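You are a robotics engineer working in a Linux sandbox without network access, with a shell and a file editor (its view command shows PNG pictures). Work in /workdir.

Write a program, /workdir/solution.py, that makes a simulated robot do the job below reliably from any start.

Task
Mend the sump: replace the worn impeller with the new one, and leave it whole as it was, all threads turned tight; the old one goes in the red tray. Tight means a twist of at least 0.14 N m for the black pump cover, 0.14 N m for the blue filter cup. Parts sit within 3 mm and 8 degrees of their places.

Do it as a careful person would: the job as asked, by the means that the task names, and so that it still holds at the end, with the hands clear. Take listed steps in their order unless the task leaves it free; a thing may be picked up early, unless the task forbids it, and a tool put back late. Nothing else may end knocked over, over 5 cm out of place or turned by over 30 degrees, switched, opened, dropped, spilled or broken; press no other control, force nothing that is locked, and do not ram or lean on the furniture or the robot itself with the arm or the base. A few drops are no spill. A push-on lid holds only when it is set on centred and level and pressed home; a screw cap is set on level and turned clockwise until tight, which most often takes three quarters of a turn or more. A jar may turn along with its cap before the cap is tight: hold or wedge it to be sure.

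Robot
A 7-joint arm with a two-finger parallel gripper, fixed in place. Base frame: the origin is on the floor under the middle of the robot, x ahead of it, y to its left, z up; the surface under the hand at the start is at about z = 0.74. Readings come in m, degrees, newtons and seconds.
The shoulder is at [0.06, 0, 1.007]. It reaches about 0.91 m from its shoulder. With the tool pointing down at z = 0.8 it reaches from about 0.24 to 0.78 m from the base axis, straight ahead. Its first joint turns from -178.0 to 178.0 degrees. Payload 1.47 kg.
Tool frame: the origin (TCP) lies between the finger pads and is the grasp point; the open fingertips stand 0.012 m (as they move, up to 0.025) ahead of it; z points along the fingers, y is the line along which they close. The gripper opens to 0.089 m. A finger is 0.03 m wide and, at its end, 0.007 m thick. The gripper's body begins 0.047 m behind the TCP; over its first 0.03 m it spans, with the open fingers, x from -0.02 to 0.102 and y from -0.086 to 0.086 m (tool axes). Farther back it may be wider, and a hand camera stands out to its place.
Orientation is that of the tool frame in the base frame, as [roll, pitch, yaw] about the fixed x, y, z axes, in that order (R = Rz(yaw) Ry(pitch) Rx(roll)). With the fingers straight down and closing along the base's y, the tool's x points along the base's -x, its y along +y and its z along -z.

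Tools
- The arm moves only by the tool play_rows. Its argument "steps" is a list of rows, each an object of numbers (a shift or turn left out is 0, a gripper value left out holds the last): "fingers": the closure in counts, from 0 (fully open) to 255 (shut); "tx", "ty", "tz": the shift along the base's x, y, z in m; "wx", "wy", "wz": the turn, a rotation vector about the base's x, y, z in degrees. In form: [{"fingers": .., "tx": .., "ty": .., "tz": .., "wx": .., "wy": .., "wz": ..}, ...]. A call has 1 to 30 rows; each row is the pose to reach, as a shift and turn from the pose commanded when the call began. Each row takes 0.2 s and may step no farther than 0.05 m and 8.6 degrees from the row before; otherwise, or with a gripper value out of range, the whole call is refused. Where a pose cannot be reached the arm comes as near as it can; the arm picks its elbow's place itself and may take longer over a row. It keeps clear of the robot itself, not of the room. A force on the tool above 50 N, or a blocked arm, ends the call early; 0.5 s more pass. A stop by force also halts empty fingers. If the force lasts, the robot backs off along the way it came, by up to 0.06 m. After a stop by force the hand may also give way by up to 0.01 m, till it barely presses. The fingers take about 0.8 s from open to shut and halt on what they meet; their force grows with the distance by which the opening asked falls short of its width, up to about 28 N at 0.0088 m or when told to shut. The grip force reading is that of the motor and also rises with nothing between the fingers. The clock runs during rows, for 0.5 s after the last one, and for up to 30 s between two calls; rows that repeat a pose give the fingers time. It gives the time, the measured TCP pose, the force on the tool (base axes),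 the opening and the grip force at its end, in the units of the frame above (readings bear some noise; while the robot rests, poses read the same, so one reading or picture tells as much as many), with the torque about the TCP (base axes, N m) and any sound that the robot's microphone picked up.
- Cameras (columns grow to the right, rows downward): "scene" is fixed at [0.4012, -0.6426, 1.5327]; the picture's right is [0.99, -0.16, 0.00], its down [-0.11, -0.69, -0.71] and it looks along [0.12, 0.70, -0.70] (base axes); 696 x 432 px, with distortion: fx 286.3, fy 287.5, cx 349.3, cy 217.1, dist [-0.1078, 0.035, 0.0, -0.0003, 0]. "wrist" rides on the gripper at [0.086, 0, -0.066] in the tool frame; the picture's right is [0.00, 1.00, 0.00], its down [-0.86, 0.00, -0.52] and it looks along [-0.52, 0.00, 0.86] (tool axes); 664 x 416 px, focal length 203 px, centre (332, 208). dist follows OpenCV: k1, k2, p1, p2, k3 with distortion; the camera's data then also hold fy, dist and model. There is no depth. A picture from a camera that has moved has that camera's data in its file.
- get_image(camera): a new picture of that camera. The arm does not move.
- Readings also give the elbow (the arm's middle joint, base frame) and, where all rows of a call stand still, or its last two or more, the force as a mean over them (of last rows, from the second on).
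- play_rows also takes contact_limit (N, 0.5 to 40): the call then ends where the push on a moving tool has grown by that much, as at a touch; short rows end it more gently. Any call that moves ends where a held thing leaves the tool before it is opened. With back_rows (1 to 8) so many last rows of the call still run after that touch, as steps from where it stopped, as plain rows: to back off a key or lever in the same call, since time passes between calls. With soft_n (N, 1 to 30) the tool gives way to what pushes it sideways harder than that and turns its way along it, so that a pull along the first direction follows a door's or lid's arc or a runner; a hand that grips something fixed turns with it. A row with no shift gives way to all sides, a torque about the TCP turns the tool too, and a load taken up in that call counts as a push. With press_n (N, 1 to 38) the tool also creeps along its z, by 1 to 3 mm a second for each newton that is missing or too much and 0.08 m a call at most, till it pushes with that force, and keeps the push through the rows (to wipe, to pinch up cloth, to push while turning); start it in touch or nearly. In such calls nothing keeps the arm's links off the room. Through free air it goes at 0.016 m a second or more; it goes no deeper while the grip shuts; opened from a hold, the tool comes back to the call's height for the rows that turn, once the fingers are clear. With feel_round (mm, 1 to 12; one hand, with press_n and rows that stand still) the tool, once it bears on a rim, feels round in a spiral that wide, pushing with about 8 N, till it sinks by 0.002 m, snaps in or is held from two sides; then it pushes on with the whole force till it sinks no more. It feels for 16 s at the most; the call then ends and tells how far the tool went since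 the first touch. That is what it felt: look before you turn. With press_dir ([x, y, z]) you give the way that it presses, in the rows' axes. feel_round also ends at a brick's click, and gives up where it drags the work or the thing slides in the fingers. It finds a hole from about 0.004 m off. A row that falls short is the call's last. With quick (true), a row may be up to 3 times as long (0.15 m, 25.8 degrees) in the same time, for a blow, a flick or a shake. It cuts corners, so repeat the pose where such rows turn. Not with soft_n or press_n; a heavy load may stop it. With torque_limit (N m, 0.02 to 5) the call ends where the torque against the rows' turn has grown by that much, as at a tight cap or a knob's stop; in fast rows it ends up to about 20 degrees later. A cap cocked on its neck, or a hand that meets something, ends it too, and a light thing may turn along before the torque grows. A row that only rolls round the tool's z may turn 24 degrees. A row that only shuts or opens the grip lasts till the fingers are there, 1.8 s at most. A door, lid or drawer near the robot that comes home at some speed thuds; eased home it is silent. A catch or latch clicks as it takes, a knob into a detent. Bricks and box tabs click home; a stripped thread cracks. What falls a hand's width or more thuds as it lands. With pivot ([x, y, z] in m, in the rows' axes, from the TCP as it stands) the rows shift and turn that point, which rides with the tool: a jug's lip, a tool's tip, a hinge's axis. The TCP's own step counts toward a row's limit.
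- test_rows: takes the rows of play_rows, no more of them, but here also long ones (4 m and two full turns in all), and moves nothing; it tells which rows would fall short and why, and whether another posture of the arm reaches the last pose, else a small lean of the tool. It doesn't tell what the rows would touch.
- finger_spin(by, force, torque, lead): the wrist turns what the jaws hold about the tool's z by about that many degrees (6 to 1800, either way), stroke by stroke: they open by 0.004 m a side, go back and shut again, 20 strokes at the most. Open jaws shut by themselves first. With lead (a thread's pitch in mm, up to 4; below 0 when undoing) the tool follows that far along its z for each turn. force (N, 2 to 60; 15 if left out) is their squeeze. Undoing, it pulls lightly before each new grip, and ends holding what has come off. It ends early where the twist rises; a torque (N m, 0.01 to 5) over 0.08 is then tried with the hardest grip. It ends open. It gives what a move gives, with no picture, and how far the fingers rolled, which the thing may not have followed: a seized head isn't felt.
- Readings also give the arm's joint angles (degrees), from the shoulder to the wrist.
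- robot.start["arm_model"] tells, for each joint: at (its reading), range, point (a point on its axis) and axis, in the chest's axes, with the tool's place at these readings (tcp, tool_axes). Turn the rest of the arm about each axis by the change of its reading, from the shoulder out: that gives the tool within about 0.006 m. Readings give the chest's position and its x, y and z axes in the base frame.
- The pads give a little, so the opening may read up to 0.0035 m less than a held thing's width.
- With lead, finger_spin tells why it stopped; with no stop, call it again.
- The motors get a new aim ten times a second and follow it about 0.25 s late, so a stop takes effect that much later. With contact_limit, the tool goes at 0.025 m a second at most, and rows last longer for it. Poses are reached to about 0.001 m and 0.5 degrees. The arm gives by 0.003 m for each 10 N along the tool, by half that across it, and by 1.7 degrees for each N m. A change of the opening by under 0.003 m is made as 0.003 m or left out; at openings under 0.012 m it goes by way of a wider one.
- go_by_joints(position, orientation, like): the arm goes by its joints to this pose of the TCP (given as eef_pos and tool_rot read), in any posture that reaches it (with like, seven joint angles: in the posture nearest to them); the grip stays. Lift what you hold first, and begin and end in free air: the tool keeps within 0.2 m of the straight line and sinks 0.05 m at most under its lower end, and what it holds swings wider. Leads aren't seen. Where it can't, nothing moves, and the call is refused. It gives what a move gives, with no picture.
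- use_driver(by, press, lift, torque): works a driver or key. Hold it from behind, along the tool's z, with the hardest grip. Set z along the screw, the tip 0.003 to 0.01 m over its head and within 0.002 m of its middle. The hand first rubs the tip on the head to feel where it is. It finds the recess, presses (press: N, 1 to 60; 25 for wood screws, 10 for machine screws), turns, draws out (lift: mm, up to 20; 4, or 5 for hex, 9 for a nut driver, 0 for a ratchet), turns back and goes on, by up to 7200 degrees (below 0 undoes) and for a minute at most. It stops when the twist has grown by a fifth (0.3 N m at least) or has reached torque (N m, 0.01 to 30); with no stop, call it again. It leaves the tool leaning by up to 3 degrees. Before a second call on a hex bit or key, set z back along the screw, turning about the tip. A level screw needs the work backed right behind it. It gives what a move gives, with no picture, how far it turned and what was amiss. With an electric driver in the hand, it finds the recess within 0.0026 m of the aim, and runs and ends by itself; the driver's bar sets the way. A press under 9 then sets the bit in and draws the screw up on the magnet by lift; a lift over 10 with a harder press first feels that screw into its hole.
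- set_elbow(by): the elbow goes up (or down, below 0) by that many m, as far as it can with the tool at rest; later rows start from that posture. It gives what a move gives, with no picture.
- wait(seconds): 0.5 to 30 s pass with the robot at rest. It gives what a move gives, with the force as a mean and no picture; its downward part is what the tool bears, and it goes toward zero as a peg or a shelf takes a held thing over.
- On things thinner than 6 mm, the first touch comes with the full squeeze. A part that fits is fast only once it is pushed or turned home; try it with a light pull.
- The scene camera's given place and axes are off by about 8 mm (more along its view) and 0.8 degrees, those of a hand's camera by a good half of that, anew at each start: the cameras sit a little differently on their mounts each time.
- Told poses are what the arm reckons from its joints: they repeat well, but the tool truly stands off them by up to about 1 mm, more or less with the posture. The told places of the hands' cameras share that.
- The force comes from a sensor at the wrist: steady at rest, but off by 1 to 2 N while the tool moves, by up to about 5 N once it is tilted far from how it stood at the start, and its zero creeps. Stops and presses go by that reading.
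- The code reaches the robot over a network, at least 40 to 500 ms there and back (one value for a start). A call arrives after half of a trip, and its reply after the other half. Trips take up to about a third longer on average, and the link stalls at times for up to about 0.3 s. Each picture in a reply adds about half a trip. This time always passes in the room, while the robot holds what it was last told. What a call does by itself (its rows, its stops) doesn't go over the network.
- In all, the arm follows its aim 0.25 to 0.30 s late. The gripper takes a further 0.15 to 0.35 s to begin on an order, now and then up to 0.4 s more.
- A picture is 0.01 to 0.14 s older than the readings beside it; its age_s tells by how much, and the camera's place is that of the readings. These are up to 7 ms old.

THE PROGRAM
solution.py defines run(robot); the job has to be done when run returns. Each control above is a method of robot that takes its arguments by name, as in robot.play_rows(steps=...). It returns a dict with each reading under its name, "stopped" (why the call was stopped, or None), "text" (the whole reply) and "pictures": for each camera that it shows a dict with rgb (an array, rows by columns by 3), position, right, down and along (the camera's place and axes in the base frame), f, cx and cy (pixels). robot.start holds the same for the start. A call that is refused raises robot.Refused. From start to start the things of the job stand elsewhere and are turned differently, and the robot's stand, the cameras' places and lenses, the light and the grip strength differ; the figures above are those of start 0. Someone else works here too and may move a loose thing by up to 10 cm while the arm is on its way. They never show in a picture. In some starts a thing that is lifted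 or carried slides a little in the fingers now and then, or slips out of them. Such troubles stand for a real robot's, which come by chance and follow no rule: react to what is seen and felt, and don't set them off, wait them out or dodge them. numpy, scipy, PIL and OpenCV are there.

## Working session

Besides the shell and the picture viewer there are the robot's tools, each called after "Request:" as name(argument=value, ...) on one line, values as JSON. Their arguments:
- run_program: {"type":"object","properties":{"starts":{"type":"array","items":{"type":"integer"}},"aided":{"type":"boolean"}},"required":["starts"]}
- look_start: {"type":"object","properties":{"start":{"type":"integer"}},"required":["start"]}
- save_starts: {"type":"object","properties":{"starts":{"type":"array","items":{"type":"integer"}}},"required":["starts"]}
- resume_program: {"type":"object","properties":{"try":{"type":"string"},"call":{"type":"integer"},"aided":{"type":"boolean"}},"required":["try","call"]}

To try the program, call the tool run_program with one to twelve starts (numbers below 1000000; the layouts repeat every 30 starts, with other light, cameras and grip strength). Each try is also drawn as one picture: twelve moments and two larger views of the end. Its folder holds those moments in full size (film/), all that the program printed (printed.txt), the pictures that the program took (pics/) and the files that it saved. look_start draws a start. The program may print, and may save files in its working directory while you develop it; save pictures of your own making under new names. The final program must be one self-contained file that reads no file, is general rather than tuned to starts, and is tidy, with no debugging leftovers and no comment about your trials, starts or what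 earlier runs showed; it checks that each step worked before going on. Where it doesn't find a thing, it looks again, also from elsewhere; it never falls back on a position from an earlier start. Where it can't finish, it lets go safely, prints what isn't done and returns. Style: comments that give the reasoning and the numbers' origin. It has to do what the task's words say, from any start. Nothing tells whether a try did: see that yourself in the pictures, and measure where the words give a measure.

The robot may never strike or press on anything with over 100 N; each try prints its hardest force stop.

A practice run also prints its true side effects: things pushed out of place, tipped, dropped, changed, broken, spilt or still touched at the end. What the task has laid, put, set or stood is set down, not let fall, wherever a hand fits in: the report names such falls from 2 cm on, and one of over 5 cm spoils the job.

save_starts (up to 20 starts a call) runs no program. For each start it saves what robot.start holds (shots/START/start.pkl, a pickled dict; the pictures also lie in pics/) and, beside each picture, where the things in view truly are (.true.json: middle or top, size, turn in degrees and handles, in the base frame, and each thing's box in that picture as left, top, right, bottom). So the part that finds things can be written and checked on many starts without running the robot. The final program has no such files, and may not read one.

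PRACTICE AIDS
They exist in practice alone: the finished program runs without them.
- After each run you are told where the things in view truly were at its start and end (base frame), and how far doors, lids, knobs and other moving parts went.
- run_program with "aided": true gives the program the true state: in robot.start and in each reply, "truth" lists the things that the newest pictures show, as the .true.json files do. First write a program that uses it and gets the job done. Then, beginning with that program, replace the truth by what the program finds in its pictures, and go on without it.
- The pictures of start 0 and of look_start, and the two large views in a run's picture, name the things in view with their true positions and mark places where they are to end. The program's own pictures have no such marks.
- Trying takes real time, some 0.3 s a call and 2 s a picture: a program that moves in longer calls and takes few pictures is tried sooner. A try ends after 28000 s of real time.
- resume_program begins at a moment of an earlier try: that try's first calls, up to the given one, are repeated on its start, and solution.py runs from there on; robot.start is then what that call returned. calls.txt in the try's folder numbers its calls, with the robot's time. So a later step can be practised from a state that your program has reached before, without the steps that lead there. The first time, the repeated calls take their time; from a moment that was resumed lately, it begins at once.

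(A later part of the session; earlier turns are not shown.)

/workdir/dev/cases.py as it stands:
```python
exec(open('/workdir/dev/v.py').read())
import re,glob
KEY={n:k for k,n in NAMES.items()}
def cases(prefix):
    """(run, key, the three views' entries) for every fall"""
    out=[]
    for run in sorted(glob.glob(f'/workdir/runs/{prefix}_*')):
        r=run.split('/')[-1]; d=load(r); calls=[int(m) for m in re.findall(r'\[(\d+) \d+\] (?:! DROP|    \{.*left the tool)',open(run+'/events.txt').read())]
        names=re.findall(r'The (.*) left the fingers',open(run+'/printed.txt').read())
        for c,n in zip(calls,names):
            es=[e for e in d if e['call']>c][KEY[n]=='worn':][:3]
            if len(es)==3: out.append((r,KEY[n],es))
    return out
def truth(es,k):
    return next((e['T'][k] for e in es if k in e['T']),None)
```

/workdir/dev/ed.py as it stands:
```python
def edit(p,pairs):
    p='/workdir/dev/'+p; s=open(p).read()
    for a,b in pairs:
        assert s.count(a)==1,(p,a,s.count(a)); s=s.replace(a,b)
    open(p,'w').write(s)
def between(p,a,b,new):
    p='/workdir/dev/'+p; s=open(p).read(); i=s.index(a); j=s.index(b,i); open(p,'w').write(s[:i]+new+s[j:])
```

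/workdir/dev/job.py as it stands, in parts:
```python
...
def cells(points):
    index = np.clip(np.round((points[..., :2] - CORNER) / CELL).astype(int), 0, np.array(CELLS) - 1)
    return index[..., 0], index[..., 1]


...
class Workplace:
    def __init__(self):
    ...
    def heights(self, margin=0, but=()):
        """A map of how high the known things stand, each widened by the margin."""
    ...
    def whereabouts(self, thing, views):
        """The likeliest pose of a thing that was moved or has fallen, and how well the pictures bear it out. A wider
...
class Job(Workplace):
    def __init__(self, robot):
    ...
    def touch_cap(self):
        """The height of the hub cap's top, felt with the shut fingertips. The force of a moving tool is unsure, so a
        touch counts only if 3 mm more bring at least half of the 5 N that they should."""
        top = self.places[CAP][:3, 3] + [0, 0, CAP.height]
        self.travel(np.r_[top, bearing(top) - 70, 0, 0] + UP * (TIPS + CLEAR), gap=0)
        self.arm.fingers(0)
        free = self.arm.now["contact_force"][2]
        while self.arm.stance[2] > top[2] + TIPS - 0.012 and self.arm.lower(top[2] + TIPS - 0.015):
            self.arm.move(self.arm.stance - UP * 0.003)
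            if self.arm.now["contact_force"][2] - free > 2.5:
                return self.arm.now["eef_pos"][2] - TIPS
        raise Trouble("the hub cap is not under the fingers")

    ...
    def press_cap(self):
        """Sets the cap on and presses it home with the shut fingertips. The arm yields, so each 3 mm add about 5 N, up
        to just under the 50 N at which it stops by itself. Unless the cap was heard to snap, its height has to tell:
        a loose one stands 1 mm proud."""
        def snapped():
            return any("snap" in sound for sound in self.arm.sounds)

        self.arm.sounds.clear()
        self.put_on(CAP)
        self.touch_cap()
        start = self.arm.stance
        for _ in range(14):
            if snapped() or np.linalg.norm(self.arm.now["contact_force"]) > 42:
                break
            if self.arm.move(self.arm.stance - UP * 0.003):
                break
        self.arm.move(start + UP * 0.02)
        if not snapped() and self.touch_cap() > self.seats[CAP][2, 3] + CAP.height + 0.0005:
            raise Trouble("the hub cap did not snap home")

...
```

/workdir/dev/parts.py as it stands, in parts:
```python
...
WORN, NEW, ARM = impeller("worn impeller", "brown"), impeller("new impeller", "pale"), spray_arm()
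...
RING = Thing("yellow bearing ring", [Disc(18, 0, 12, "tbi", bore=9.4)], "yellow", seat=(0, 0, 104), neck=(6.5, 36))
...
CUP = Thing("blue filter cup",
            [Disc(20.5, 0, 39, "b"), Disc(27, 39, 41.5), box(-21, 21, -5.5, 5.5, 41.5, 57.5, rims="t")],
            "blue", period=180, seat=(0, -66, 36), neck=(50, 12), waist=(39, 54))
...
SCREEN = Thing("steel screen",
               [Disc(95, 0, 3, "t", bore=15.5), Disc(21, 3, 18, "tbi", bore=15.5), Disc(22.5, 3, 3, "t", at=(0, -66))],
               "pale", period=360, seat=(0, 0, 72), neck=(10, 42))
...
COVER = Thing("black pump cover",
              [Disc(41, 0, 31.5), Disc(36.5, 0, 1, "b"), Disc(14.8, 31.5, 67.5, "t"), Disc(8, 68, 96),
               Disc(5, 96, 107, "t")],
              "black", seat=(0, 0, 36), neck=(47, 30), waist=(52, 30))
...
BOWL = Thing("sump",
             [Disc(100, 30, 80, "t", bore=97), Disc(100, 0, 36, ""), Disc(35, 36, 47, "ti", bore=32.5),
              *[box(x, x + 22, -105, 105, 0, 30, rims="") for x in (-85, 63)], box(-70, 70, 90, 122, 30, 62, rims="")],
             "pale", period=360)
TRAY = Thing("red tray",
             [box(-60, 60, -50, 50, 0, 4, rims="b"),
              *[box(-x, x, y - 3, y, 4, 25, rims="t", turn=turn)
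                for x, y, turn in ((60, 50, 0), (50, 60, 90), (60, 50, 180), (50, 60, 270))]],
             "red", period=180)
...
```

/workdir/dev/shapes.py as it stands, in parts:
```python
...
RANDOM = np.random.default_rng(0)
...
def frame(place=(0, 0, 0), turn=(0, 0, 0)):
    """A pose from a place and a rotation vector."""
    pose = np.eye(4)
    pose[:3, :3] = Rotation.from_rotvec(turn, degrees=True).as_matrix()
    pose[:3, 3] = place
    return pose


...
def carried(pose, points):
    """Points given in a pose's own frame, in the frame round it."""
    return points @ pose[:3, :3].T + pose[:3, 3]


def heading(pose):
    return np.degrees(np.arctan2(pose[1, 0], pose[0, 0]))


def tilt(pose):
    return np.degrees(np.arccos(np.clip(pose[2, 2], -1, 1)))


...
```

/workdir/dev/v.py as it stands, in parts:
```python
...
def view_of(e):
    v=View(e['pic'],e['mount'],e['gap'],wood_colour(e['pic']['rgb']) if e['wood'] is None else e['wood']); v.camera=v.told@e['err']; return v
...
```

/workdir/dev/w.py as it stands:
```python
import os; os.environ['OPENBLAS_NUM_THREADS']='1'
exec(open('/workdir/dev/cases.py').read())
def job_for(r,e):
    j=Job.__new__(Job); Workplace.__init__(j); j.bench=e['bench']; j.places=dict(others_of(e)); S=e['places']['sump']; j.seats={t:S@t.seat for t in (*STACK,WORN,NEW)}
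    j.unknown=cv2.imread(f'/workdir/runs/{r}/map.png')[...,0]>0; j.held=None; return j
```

```bash
cd /workdir; python3 - <<'E'
exec(open('/workdir/dev/ed.py').read())
edit('job.py',[('touch counts only if 3 mm more bring at least half of the 5 N that they should.','touch counts only if 3 mm more bring most of the 4 N that they should.'),('so each 3 mm add about 5 N, up','so each 3 mm add about 4 N, up')])
E
cat > dev/t24.py <<'E'
# whereabouts on all recorded falls, new code; old code on the misses
exec(open("/workdir/dev/w.py").read())
import multiprocessing as mp, time
cv2.setNumThreads(1)
old={}
for f in ('shapes','parts','sight','motion','job'): exec(open(f'/workdir/dev/bak034/{f}.py').read(),old)
OB={t.name:t for t in (old[k] for k in 'CAP ARM RING CUP SCREEN COVER WORN NEW TRAY BOWL'.split())}
C=[(r,k,es) for pre in sys.argv[1:] for r,k,es in cases(pre) if truth(es,k) and PART[k].name in es[0]['places']]
def good(t,p,T): 
    dt=abs(tilt(p)-T['tilt']); dt=min(dt,abs(180-tilt(p)-T['tilt'])) if t.name==RING.name else dt
    return np.linalg.norm(carried(p,t.middle)-T['centre'])<.008 and dt<12
def one(i):
    r,k,es=C[i]; t=PART[k]; T=truth(es,k); j=job_for(r,es[0]); vs=[view_of(e) for e in es]; t0=time.time()
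    p,q=j.whereabouts(t,vs); dt=time.time()-t0
    if good(t,p,T): return 1,dt,''
    o=old['Job'].__new__(old['Job']); old['Workplace'].__init__(o); o.bench=j.bench; o.unknown=j.unknown; o.places={OB[a.name]:b for a,b in j.places.items()}; o.seats={OB[a.name]:b for a,b in j.seats.items()}
    p0,q0=o.whereabouts(OB[t.name],vs)
    return 0,dt,f"{r} {k} T {T['centre']} t{T['tilt']} from last {np.linalg.norm(carried(j.places[t],t.middle)[:2]-T['centre'][:2]):.2f} | new q{q:.2f} err {np.linalg.norm(carried(p,t.middle)-T['centre'])*1e3:.0f} t{tilt(p):.0f} | old {good(t,p0,T)} q{q0:.2f}"
if __name__=='__main__':
    with mp.Pool(2) as P: R=P.map(one,range(len(C)),1)
    print(len(R),sum(x[0] for x in R),'mean s',np.mean([x[1] for x in R]))
    for x in R:
        if x[2]: print(x[2])
E
python3 dev/t24.py 033 035
```

```text
Still running in the background as job /tmp/bash_jobs.1000/9cebab51ec4e (pid 9776).
```

```bash
cat /tmp/bash_jobs.1000/9cebab51ec4e/stdout /tmp/bash_jobs.1000/9cebab51ec4e/stderr | cut -c1-170
```

```text
161 145 mean s 19.459546497889928
033_start50 cover T [0.263, -0.054, 0.767] t116 from last 0.31 | new q0.18 err 414 t100 | old False q0.15
033_start51 cup T [0.382, -0.145, 0.767] t143 from last 0.18 | new q0.35 err 5 t158 | old False q0.17
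033_start54 screen T [0.574, -0.01, 0.756] t4 from last 0.26 | new q0.40 err 274 t0 | old False q0.40
033_start55 cover T [0.356, -0.59, 0.767] t116 from last 0.33 | new q0.18 err 419 t33 | old False q0.27
033_start57 new T [0.634, -0.261, 0.803] t7 from last 0.02 | new q0.60 err 22 t175 | old False q0.59
033_start58 cap T [0.623, -0.24, 0.828] t90 from last 0.01 | new q0.31 err 2 t58 | old False q0.15
033_start59 worn T [0.679, -0.208, 0.795] t15 from last 0.01 | new q0.17 err 45 t0 | old False q0.16
035_start42 cup T [0.235, 0.016, 0.765] t80 from last 0.33 | new q0.19 err 389 t0 | old False q0.19
035_start44 cup T [0.424, -0.429, 0.765] t80 from last 0.25 | new q0.19 err 270 t0 | old False q0.19
035_start44 arm T [0.401, -0.313, 0.748] t0 from last 0.21 | new q0.23 err 111 t124 | old False q0.25
035_start45 arm T [0.406, -0.078, 0.748] t0 from last 0.25 | new q0.25 err 266 t61 | old False q0.34
035_start45 screen T [0.536, -0.376, 0.795] t30 from last 0.07 | new q0.37 err 163 t179 | old True q0.86
035_start46 cover T [0.641, -0.339, 0.814] t97 from last 0.04 | new q0.23 err 17 t97 | old False q0.21
035_start52 cover T [0.569, 0.189, 0.767] t116 from last 0.40 | new q0.23 err 507 t120 | old False q0.23
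035_start56 ring T [0.651, 0.221, 0.746] t180 from last 0.34 | new q0.20 err 437 t5 | old False q0.20
035_start57 new T [0.634, -0.258, 0.803] t7 from last 0.02 | new q0.62 err 22 t174 | old False q0.60
```

```bash
cd /workdir; grep -A24 "DROP new" runs/035_start57/events.txt | sed "s/ d \[[^]]*\]//; s/  */ /g" | cut -c1-130 | grep "loc\|!" | head -20; cat > dev/t25.py <<'E'
exec(open("/workdir/dev/w.py").read())
import multiprocessing as mp
cv2.setNumThreads(1)
old={}
for f in ('shapes','parts','sight','motion','job'): exec(open(f'/workdir/dev/bak034/{f}.py').read(),old)
r,k,es=[c for c in cases('035') if c[0]=='035_start45' and c[1]=='screen' and truth(c[2],'screen')['tilt']==30][0]
t=SCREEN; T=truth(es,k); j=job_for(r,es[0]); vs=[view_of(e) for e in es]; tops=j.heights(but=(t,ARM)); drop=lambda p: np.min(p[...,2]-tops[cells(p)],axis=-1)
last=j.places[t]; st=frame([*carried(last,t.middle)[:2],j.bench],(0,0,heading(last)))
def one(a):
    global RANDOM
    m,s=a; RANDOM=old['RANDOM']=np.random.default_rng(s)
    p,q=(locate if m else old['locate'])(t,vs,st,[.13,.13,.2,45,45,30],None,j.places.items(),drop)
    return m,round(q,2),round(np.linalg.norm(carried(p,t.middle)-T['centre'])*1e3)
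with mp.Pool(2) as P: print(P.map(one,[(m,s) for m in (0,1) for s in range(6)],1))
E
python3 dev/t25.py
```

```text
[240 477] ! DROP new impeller fall 0.015 [0. 0. 0.062]
[240 477] ! put_on forced
[250 492] loc impeller 3 sp 0.13 q 0.00 [0.6491, -0.2597, 0.7524] yaw -30.2 tilt 0.0 err [15.1, -1.7, -50.6] y 155.0 t 7 4.5s
[250 492] loc impeller 3 sp 0.003 q 0.07 [0.649, -0.2598, 0.7893] yaw -31.0 tilt 0.0 err [15.0, -1.8, -13.7] y 155.0 t 7 1.1s
[250 492] loc impeller 3 sp 0.13 q 0.57 [0.6334, -0.2578, 0.803] yaw -24.7 tilt 6.7 err [-0.6, 0.2, 0.0] y 155.0 t 7 20.7s
[250 492] loc impeller 3 sp 0.05 q 0.57 [0.6334, -0.2579, 0.803] yaw -24.7 tilt 6.8 err [-0.6, 0.1, 0.0] y 155.0 t 7 10.3s
[250 492] loc impeller 3 sp 0.07 q 0.57 [0.6334, -0.2579, 0.8031] yaw 35.6 tilt 6.7 err [-0.6, 0.1, 0.1] y 155.0 t 7 32.6s
[250 492] loc impeller 3 sp 0.13 q 0.30 [0.5768, -0.1867, 0.816] yaw -168.1 tilt 57.7 err [-57.2, 71.3, 13.0] y 155.0 t 7 28.2s
[250 492] loc impeller 3 sp 0.012 q 0.57 [0.6334, -0.2579, 0.803] yaw -24.7 tilt 6.8 err [-0.6, 0.1, 0.0] y 155.0 t 7 4.3s
[250 492] loc impeller 3 sp 0.012 q 0.60 [0.6358, -0.2583, 0.781] yaw -24.7 tilt 174.1 err [1.8, -0.3, -22.0] y 155.0 t 7 4.0s
[252 525] loc impeller 1 sp 0.006 q 0.47 [0.6362, -0.2582, 0.781] yaw -25.7 tilt 174.1 err [2.2, -0.2, -22.0] y 155.0 t 7 0.3s
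[256 531] loc impeller 1 sp 0.008 q 0.30 [0.6359, -0.2587, 0.781] yaw -25.8 tilt 174.2 err [2.9, -0.7, -22.0] y 154.0 t 7 0.6s
[260 539] loc impeller 1 sp 0.01 q 0.53 [0.6234, 0.1887, 0.7793] yaw 67.8 tilt 103.1 err [-6.6, 18.7, -2.7] y -119.0 t 80 0.4s
[273 566] loc impeller 3 sp 0.015 q 0.01 [0.6238, 0.1879, 0.7653] yaw 66.6 tilt 102.5 err [-38.2, 64.9, 11.3] y 156.0 t 138 3.4s
[273 566] loc impeller 3 sp 0.13 q 0.10 [0.6655, 0.1107, 0.7524] yaw 85.2 tilt 0.0 err [3.5, -12.3, -1.6] y 156.0 t 138 6.0s
[273 566] loc impeller 3 sp 0.003 q 0.18 [0.6477, -0.2601, 0.7872] yaw 82.4 tilt 0.0 err [-14.3, -383.1, 33.2] y 156.0 t 138 1.6s
[273 566] loc impeller 3 sp 0.13 q 0.22 [0.6658, 0.1092, 0.7711] yaw 55.2 tilt 40.5 err [3.8, -13.8, 17.1] y 156.0 t 138 24.7s
[273 566] loc impeller 3 sp 0.05 q 0.20 [0.6514, -0.3107, 0.789] yaw 71.3 tilt 17.2 err [-10.6, -433.7, 35.0] y 156.0 t 138 13.1s
[273 566] loc impeller 3 sp 0.027000000000000003 q 0.60 [0.6606, 0.123, 0.7543] yaw -24.1 tilt 139.6 err [-1.4, -0.0, 0.3] y 156.0
[273 566] loc impeller 3 sp 0.07 q 0.36 [0.6587, -0.3301, 0.783] yaw -79.8 tilt 16.8 err [-3.3, -453.1, 29.0] y 156.0 t 138 23.8s
[(0, 0.86, 2), (0, 0.86, 2), (0, 0.86, 2), (0, 0.86, 2), (0, 0.86, 2), (0, 0.86, 2), (1, 0.38, 3), (1, 0.36, 4), (1, 0.39, 3), (1, 0.73, 2), (1, 0.36, 4), (1, 0.33, 5)]
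```

```bash
cd /workdir; ls; ls dev; wc -l dev/shapes.py dev/parts.py dev/sight.py dev/motion.py dev/job.py; cat dev/build.sh; cat dev/sight.py
```

```text
cams.py
dev
pics
runs
shots
solution.py
start0
tab.py
arm.py
bak034
build.sh
cases.py
drops.py
ds.py
e1.py
e10.py
e11.py
e12.py
e13.py
e2.py
e3.py
e4.py
e5.py
e6.py
e7.py
e8.py
e9.py
ed.py
flip.py
harness.py
job.py
last.sh
lib.py
mont.py
motion.py
old
p.sh
parts.py
rect.py
shapes.py
sight.py
stats.py
sum.sh
t1.py
t10.py
t11.py
t12.py
t13.py
t14.py
t15.py
t16.py
t17.py
t18.py
t19.py
t2.py
t20.py
t21.py
t22.py
t23.py
t24.py
t25.py
t3.py
t4.py
t5.py
t6.py
t7.py
t8.py
t9.py
topple.py
tune.py
v.py
w.py
  168 dev/shapes.py
   95 dev/parts.py
  280 dev/sight.py
  171 dev/motion.py
  904 dev/job.py
 1618 total
#!/bin/sh
cd /workdir; cat dev/shapes.py > solution.py; for f in parts sight motion job; do printf '\n\n' >> solution.py; cat dev/$f.py >> solution.py; done
for f in "$@"; do cat dev/$f.py >> solution.py; done
python3 -c "import ast;ast.parse(open('/workdir/solution.py').read())"; wc -l solution.py
# ---------------------------------------------------------------------------------------------------------------------
# Finding a model in pictures
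# ---------------------------------------------------------------------------------------------------------------------

# Light and colour cast vary, so each picture is scaled until the wooden bench has this colour.
WOOD = np.array([120.0, 90.0, 66.0])
# The parts' colours beside the wood's, as logarithms of red / green, blue / green and brightness: the usual values
# and their play. Brightness has most play, because of shadows and glints.
COLOURS = {"wood": ((0, 0, -0.1), (0.13, 0.2, 1.0)),
           "red": ((0.6, 0.1, -0.3), (0.3, 0.2, 1.2)),
           "blue": ((-0.65, 0.72, -0.2), (0.3, 0.3, 1.2)),
           "yellow": ((-0.06, -0.7, 0), (0.18, 0.38, 1.2)),
           "brown": ((-0.03, -0.06, -0.8), (0.1, 0.13, 0.55)),
           "pale": ((-0.25, 0.25, 0.5), (0.13, 0.14, 0.7)),
           "black": ((-0.25, 0.27, -0.9), (0.13, 0.14, 0.6))}
# Edges are sought in brightness, red less green and yellow less blue.
CHANNELS = np.array([[1 / 3, 1, 0.5], [1 / 3, -1, 0.5], [1 / 3, 0, -1]], np.float32)
# A model in its true place has half or more of its edges borne out; grain and shadows bear out up to a third.
SURE = 0.33


def wood_colour(rgb):
    """The median of the brownish pixels in the upper half of a picture of the bench, where no fingers are."""
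    pixels = rgb[: len(rgb) // 2].reshape(-1, 3).astype(float)
    r, g, b = pixels.T
    return np.median(pixels[(r > 1.05 * g) & (g > 1.05 * b) & (g > 30)], axis=0)


def sample(image, pixels):
    """The image's values between its pixels, for any array of [column, row]; 0 outside it."""
    flat = pixels.reshape(-1, pixels.shape[-2], 2).astype(np.float32)
    return cv2.remap(image, flat, None, cv2.INTER_LINEAR).reshape(pixels.shape[:-1] + image.shape[2:])


def camera_pose(picture):
    pose = frame(picture["position"])
    axes = np.array([picture[axis] for axis in ("right", "down", "along")]).T
    pose[:3, :3] = Rotation.from_matrix(axes).as_matrix()
    return pose


class View:
    """A picture of the wrist camera, with the poses of the tool and of the camera (as told, and as corrected)."""

    def __init__(self, picture, mount, gap, wood):
        # The centre is given from the picture's corner, while arrays count from the first pixel's middle.
        self.f, self.middle = picture["f"], np.array([picture["cx"], picture["cy"]]) - 0.5
        self.camera = self.told = camera_pose(picture)
        self.tool, self.fingers = self.told @ np.linalg.inv(mount), fingers(gap)
        self.rgb = (picture["rgb"] * (WOOD / wood)).astype(np.float32)
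        self.size = np.array(self.rgb.shape[1::-1])
        self.channels = cv2.GaussianBlur(self.rgb @ CHANNELS, (0, 0), 0.6)
        self.maps = {}

    def project(self, points, camera=None):
        local = carried(np.linalg.inv(self.camera if camera is None else camera), points)
        return self.middle + self.f * local[..., :2] / np.maximum(local[..., 2:], 0.01)

    def uncovered(self, things=()):
        """For each pixel, 0 if it lies within the outline of the hand or of one of these things, else 1."""
        mask = np.ones(self.rgb.shape[:2], np.float32)
        for points in (*[carried(self.tool, solid.lattice(0.1)) for solid in (*self.fingers, PALM)],
                       *[carried(pose, thing.flesh) for thing, pose in things]):
            cv2.fillConvexPoly(mask, cv2.convexHull(self.project(points).astype(np.int32)), 0)
        return mask

    def likeness(self, colour):
        """For each pixel, how like that colour it is (0 to 1). The hand is blanked, lest it pass for a part."""
        if colour not in self.maps:
            r, g, b = np.moveaxis(np.log((cv2.GaussianBlur(self.rgb, (0, 0), 0.8) + 8) / (WOOD + 8)), -1, 0)
            usual, play = COLOURS[colour]
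            off = np.sum(((np.dstack([r - g, b - g, (r + g + b) / 3]) - usual) / play) ** 2, axis=-1)
            self.maps[colour] = (self.uncovered() / (1 + off ** 2)).astype(np.float32)
        return self.maps[colour]

    def shows(self, colour, points):
        """How like that colour the picture is at these points in the room."""
        return sample(self.likeness(colour), self.project(points))

    def grain(self, blur):
        """For each pixel the direction of the edges near it, as the cosine and sine of twice their angle; shorter
        where they run every way or are faint (a slope under 2.5 % of the brightness is mostly noise)."""
        if blur not in self.maps:
            dx, dy = (cv2.Sobel(self.channels, -1, *order, scale=1 / 8) for order in ((1, 0), (0, 1)))
            xx, xy, yy = (cv2.GaussianBlur(np.sum(a * b, axis=-1), (0, 0), blur)
                          for a, b in ((dx, dx), (dx, dy), (dy, dy)))
            faint = 0.025 * (self.channels[..., 0] + 25)
            self.maps[blur] = np.dstack([yy - xx, -2 * xy]) / (xx + yy + faint ** 2)[..., None]
        return self.maps[blur]

    def rate(self, thing, poses, blur, count):
        """A quick rating of many poses by `count` edge points: edges that run as the thing's own do, and its colour
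        inside its outline but not 4 mm outside. Five points more are counted than show, so a few prove little."""
        local = (np.linalg.inv(self.camera) @ poses).astype(np.float32)
        turn, shift = local[:, :3, :3], local[:, None, :3, 3]
        edges = thing.edges[np.linspace(0, len(thing.edges) - 1, count).astype(int)].astype(np.float32)

        def pixels(points):
            seen = (turn.reshape(-1, 3) @ points.T.astype(np.float32)).reshape(len(poses), 3, -1)
            seen = seen.transpose(0, 2, 1) + shift
            return self.middle.astype(np.float32) + seen[..., :2] * (self.f / np.maximum(seen[..., 2:], 0.01))

        eye = -(shift @ turn)[:, 0]
        first, second = (eye @ edges[:, k].T > np.sum(edges[:, k] * edges[:, 0], axis=1) for k in (2, 3))
        shown, outline = first | second, first ^ second
        at = pixels(edges[:, 0])
        u, v = np.moveaxis(pixels(edges[:, 0] + MM * edges[:, 1]) - at, -1, 0)
        grain = sample(self.grain(blur), at)
        agree = (grain[..., 0] * (u * u - v * v) + grain[..., 1] * 2 * u * v) / (u * u + v * v + 1e-9)
        rates = 2 * np.sum(agree * shown, axis=1) / (shown.sum(axis=1) + 5)
        if thing.colour:
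            inside = sample(self.likeness(thing.colour), pixels(thing.flesh[: count // 2]))
            outside = sample(self.likeness(thing.colour), pixels(edges[:, 0] + 4 * MM * (edges[:, 2] + edges[:, 3])))
            rates += inside.mean(axis=1) - np.sum(outside * outline, axis=1) / (outline.sum(axis=1) + 5)
        return rates

    def visible(self, thing, pose, others):
        """The edges of a thing that are in this picture, and behind neither itself, the fingers nor other things."""
        eye = carried(np.linalg.inv(pose), self.camera[:3, 3])
        facing = np.einsum("nij,nj->ni", thing.edges[:, 2:], eye - thing.edges[:, 0]) > 0
        edges = np.concatenate([thing.edges[facing.any(axis=1)], *[solid.flanks(eye) for solid in thing.solids]])
        pixels = self.project(carried(pose, edges[:, 0]))
        edges = edges[((pixels > 6) & (pixels < self.size - 6)).all(axis=1)]
        screens = [(other.solids, place) for other, place in others if other is not thing]
        for solids, place in [(thing.solids, pose), (self.fingers, self.tool), *screens]:
            back = np.linalg.inv(place)
            edges = edges[~hidden(solids, carried(back @ pose, edges[:, 0]), carried(back, self.camera[:3, 3]))]
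        return edges

    def match(self, edges, pose, reach):
        """Looks square to each edge, up to `reach` pixels, for the step in the picture that is strongest and nearest
        and runs the same way. Gives the edges' normals, the pixels found and how clear each step is (0 to 1)."""
        pixels = self.project(carried(pose, edges[:, 0]))
        along = self.project(carried(pose, edges[:, 0] + 0.1 * MM * edges[:, 1])) - pixels
        along /= np.linalg.norm(along, axis=1, keepdims=True) + 1e-9
        normals = along[:, ::-1] * [1, -1]
        offsets = np.arange(-reach - 1, reach + 1.01, 0.5)
        lines = pixels[:, None] + offsets[:, None] * normals[:, None]
        strip = np.array([sample(self.channels, lines + k * along[:, None]) for k in (-1, 0, 1)])
        across = np.linalg.norm((strip[:, :, 2:] - strip[:, :, :-2]).mean(axis=0), axis=-1)
        sideways = np.linalg.norm(strip[2] - strip[0], axis=-1)[:, 2:-2] / 2
        left, peak, right = across[:, :-2], across[:, 1:-1], across[:, 2:]
        faint = 0.03 * (strip[1, :, 2:-2, 0] + 25)
        clear = np.clip((peak ** 2 - 2 * sideways ** 2) / (peak ** 2 + faint ** 2), 0, 1)
        clear *= (peak >= left) & (peak > right)
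        best = np.argmax(clear * np.sqrt(peak) * np.exp(-(offsets[2:-2] / reach) ** 2), axis=1)
        # A parabola through the peak and its neighbours places the step between the samples.
        pick = np.arange(len(edges)), best
        bend = np.minimum(left[pick] - 2 * peak[pick] + right[pick], -1e-6)
        found = offsets[2:-2][best] + np.clip(0.25 * (left[pick] - right[pick]) / bend, -0.25, 0.25)
        return normals, pixels + found[:, None] * normals, clear[pick]


def as_seen(thing, view, pose):
    """A copy of the thing with just those edges that this picture shows clearly, each moved to where it is seen.
    Fitted to a later picture, it tells how the thing has slid in the fingers, free of the model's own errors."""
    edges = view.visible(thing, pose, ())
    _, found, clear = view.match(edges, pose, 1.5)
    points = carried(np.linalg.inv(view.camera) @ pose, edges[:, 0])
    points[:, :2] = (found - view.middle) / view.f * points[:, 2:]
    edges[:, 0] = carried(np.linalg.inv(pose) @ view.camera, points)
    flanks = ~edges[:, 2].any(axis=1)
    edges[flanks, 2:] = carried(np.linalg.inv(pose), view.camera[:3, 3]) - edges[flanks, :1]
    seen = copy.copy(thing)
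    seen.edges, seen.solids, seen.colour = edges[clear > 0.6], [], None
    return seen


def adjust(views, arrange, spread, others, reaches):
    """Moves things until their edges lie on those in the pictures, matching them anew for each reach (pixels).
    arrange(x) gives the camera's shift on its mount (or None) and the things with their poses, for numbers x that are
    0 give or take `spread`. Returns x and the share of the edges that the pictures bear out to within a pixel."""
    x, spread = np.zeros(len(spread)), np.array(spread, float)
    pairs = []

    def misses(x):
        mount, things = arrange(x * spread)
        result = []
        for view, index, points, normals, found, _ in pairs:
            pixels = view.project(carried(things[index][1], points), None if mount is None else view.told @ mount)
            result.append(np.sum(normals * (pixels - found), axis=1))
        return np.concatenate(result)

    for reach in reaches:
        mount, things = arrange(x * spread)
        pairs.clear()
        for view in views:
            if mount is not None:
                view.camera = view.told @ mount
            for index, (thing, pose) in enumerate(things):
                edges = view.visible(thing, pose, [*things, *others])
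                if len(edges):
                    pairs.append((view, index, edges[:, 0], *view.match(edges, pose, reach)))
        if not pairs:
            return x * spread, 0.0
        clear = np.concatenate([pair[-1] for pair in pairs])
        # Gauss-Newton steps, with Cauchy weights against false matches and the spread as a prior.
        for _ in range(4):
            miss = misses(x)
            slopes = np.array([(misses(x + 1e-3 * unit) - miss) / 1e-3 for unit in np.eye(len(x))])
            weighted = slopes * clear / (1 + (miss / (0.3 * reach)) ** 2)
            x = x - np.linalg.solve(weighted @ slopes.T + np.eye(len(x)), weighted @ miss + x)
    return x * spread, float(np.sum(clear * np.exp(-misses(x) ** 2)) / (len(clear) + 10))


def varied(pose, axes, x):
    """The pose shifted and turned by each row of x, along and about the given axes."""
    x = np.atleast_2d(x)
    moves = np.tile(np.eye(4), (len(x), 1, 1))
    moves[:, :3, :3], moves[:, :3, 3] = Rotation.from_rotvec(x[:, 3:], degrees=True).as_matrix(), x[:, :3]
    return axes @ moves @ np.linalg.inv(axes) @ pose


def search(thing, views, pose, axes, spread, drop):
    """The six changes of a pose, within `spread`, that suit the pictures best. Many are drawn at random; the best of
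    them climb by ever smaller random steps while the worst third drops out. drop(points), if given, tells how far
    each set of points would fall. Poses are then drawn resting, and lose 0.3 of their rating for each cm that they
    come to float or sink."""
    # A rating is felt some 4 mm away, so one pose is drawn for each 4 mm by which the edges can move.
    points = carried(np.linalg.inv(axes) @ pose, thing.edges[:, 0])
    levers = np.sqrt(np.sum(points ** 2, axis=1, keepdims=True) - points ** 2).max(axis=0)
    notch = np.r_[[4 * MM] * 3, np.degrees(4 * MM / levers)]
    notches = np.maximum(2 * spread / notch * [1, 1, drop is None, 1, 1, 1], 1)
    count = int(np.clip(notches.prod(), 400, 150000 if drop else 60000))

    def in_batches(measure, x):
        return np.concatenate([measure(varied(pose, axes, some)) for some in np.array_split(x, len(x) // 4000 + 1)])

    def fall(poses):
        outline = thing.edges[:: len(thing.edges) // 50, 0]
        return drop((poses[:, :3, :3] @ outline.T + poses[:, :3, 3:]).transpose(0, 2, 1)) if drop else 0

    def rate(x, blur, detail):
        return in_batches(lambda poses: np.mean([view.rate(thing, poses, blur, detail) for view in views], axis=0)
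                          - 30 * np.maximum(np.abs(fall(poses)) - 0.004, 0), x)

    x = RANDOM.uniform(-spread, spread, (count, 6))
    if drop:
        x[:, 2] -= in_batches(fall, x)
    x = x[np.argsort(-rate(x, 2.5, 60))[: max(24, count // 200)]]
    stride = max(1, notches.prod() / count) ** (1 / max(1, np.sum(notches > 1)))
    while stride > 0.1:
        steps = np.minimum(spread, notch * stride) * RANDOM.normal(0, 0.6, (len(x), 40, 6))
        steps[:, 0] = 0
        young = np.clip(x[:, None] + steps, -spread, spread)
        blur = 2.5 if stride > 0.4 else 1.5 if stride > 0.2 else 0.8
        rates = rate(young.reshape(-1, 6), blur, 150).reshape(len(x), 40)
        x = young[np.arange(len(x)), rates.argmax(axis=1)][np.argsort(-rates.max(axis=1))]
        if drop:
            # Of those within about 1 cm and 30 degrees only the best stays, lest one false fit crowd out all else.
            kinds = np.round(np.c_[x[:, :3] / 0.01, 2 * varied(pose, axes, x)[:, :3, 2]])
            x = x[np.sort(np.unique(kinds, axis=0, return_index=True)[1])]
        x, stride = x[: max(6, len(young) * 2 // 3)], 0.7 * stride
    return x[:6]


def locate(thing, views, pose, spread, axes=None, others=(), drop=None):
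    """Where a thing is, given a guess and how far off that may be: three shifts and three turns, along and about
    axes that, if not given, stand upright in its middle. Returns the pose and how well the pictures bear it out."""
    axes = frame(carried(pose, thing.middle), (0, 0, heading(pose))) if axes is None else axes
    turn_shows = thing.period > 0 or spread[3] > 45 or 30 < tilt(np.linalg.inv(axes) @ pose) < 150
    spread = np.array(spread, float) * [1, 1, 1, 1, 1, turn_shows]
    free = np.flatnonzero(spread)

    def polish(rough):
        start, pivot = varied(pose, axes, rough)[0], axes @ frame(rough[:3])

        def moved(x):
            return varied(start, pivot, np.eye(6)[free].T @ x)[0]

        play = np.minimum(spread, [0.003] * 3 + [3] * 3)[free]
        x, share = adjust(views, lambda x: (None, [(thing, moved(x))]), play, others, (2, 1.5, 1.5))
        if thing.colour:
            colour = np.mean([view.shows(thing.colour, carried(moved(x), thing.flesh[:300])) for view in views])
            share *= min(1, 0.3 + 2 * colour)
        # Of two fits that are about as good, the one nearer to the guess is likelier.
        return share - 0.08 * np.linalg.norm((rough[free] + x) / spread[free]), moved(x), share

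    fits = map(polish, [np.zeros(6), *search(thing, views, pose, axes, spread, drop)])
    return max(fits, key=lambda fit: fit[0])[1:]
```

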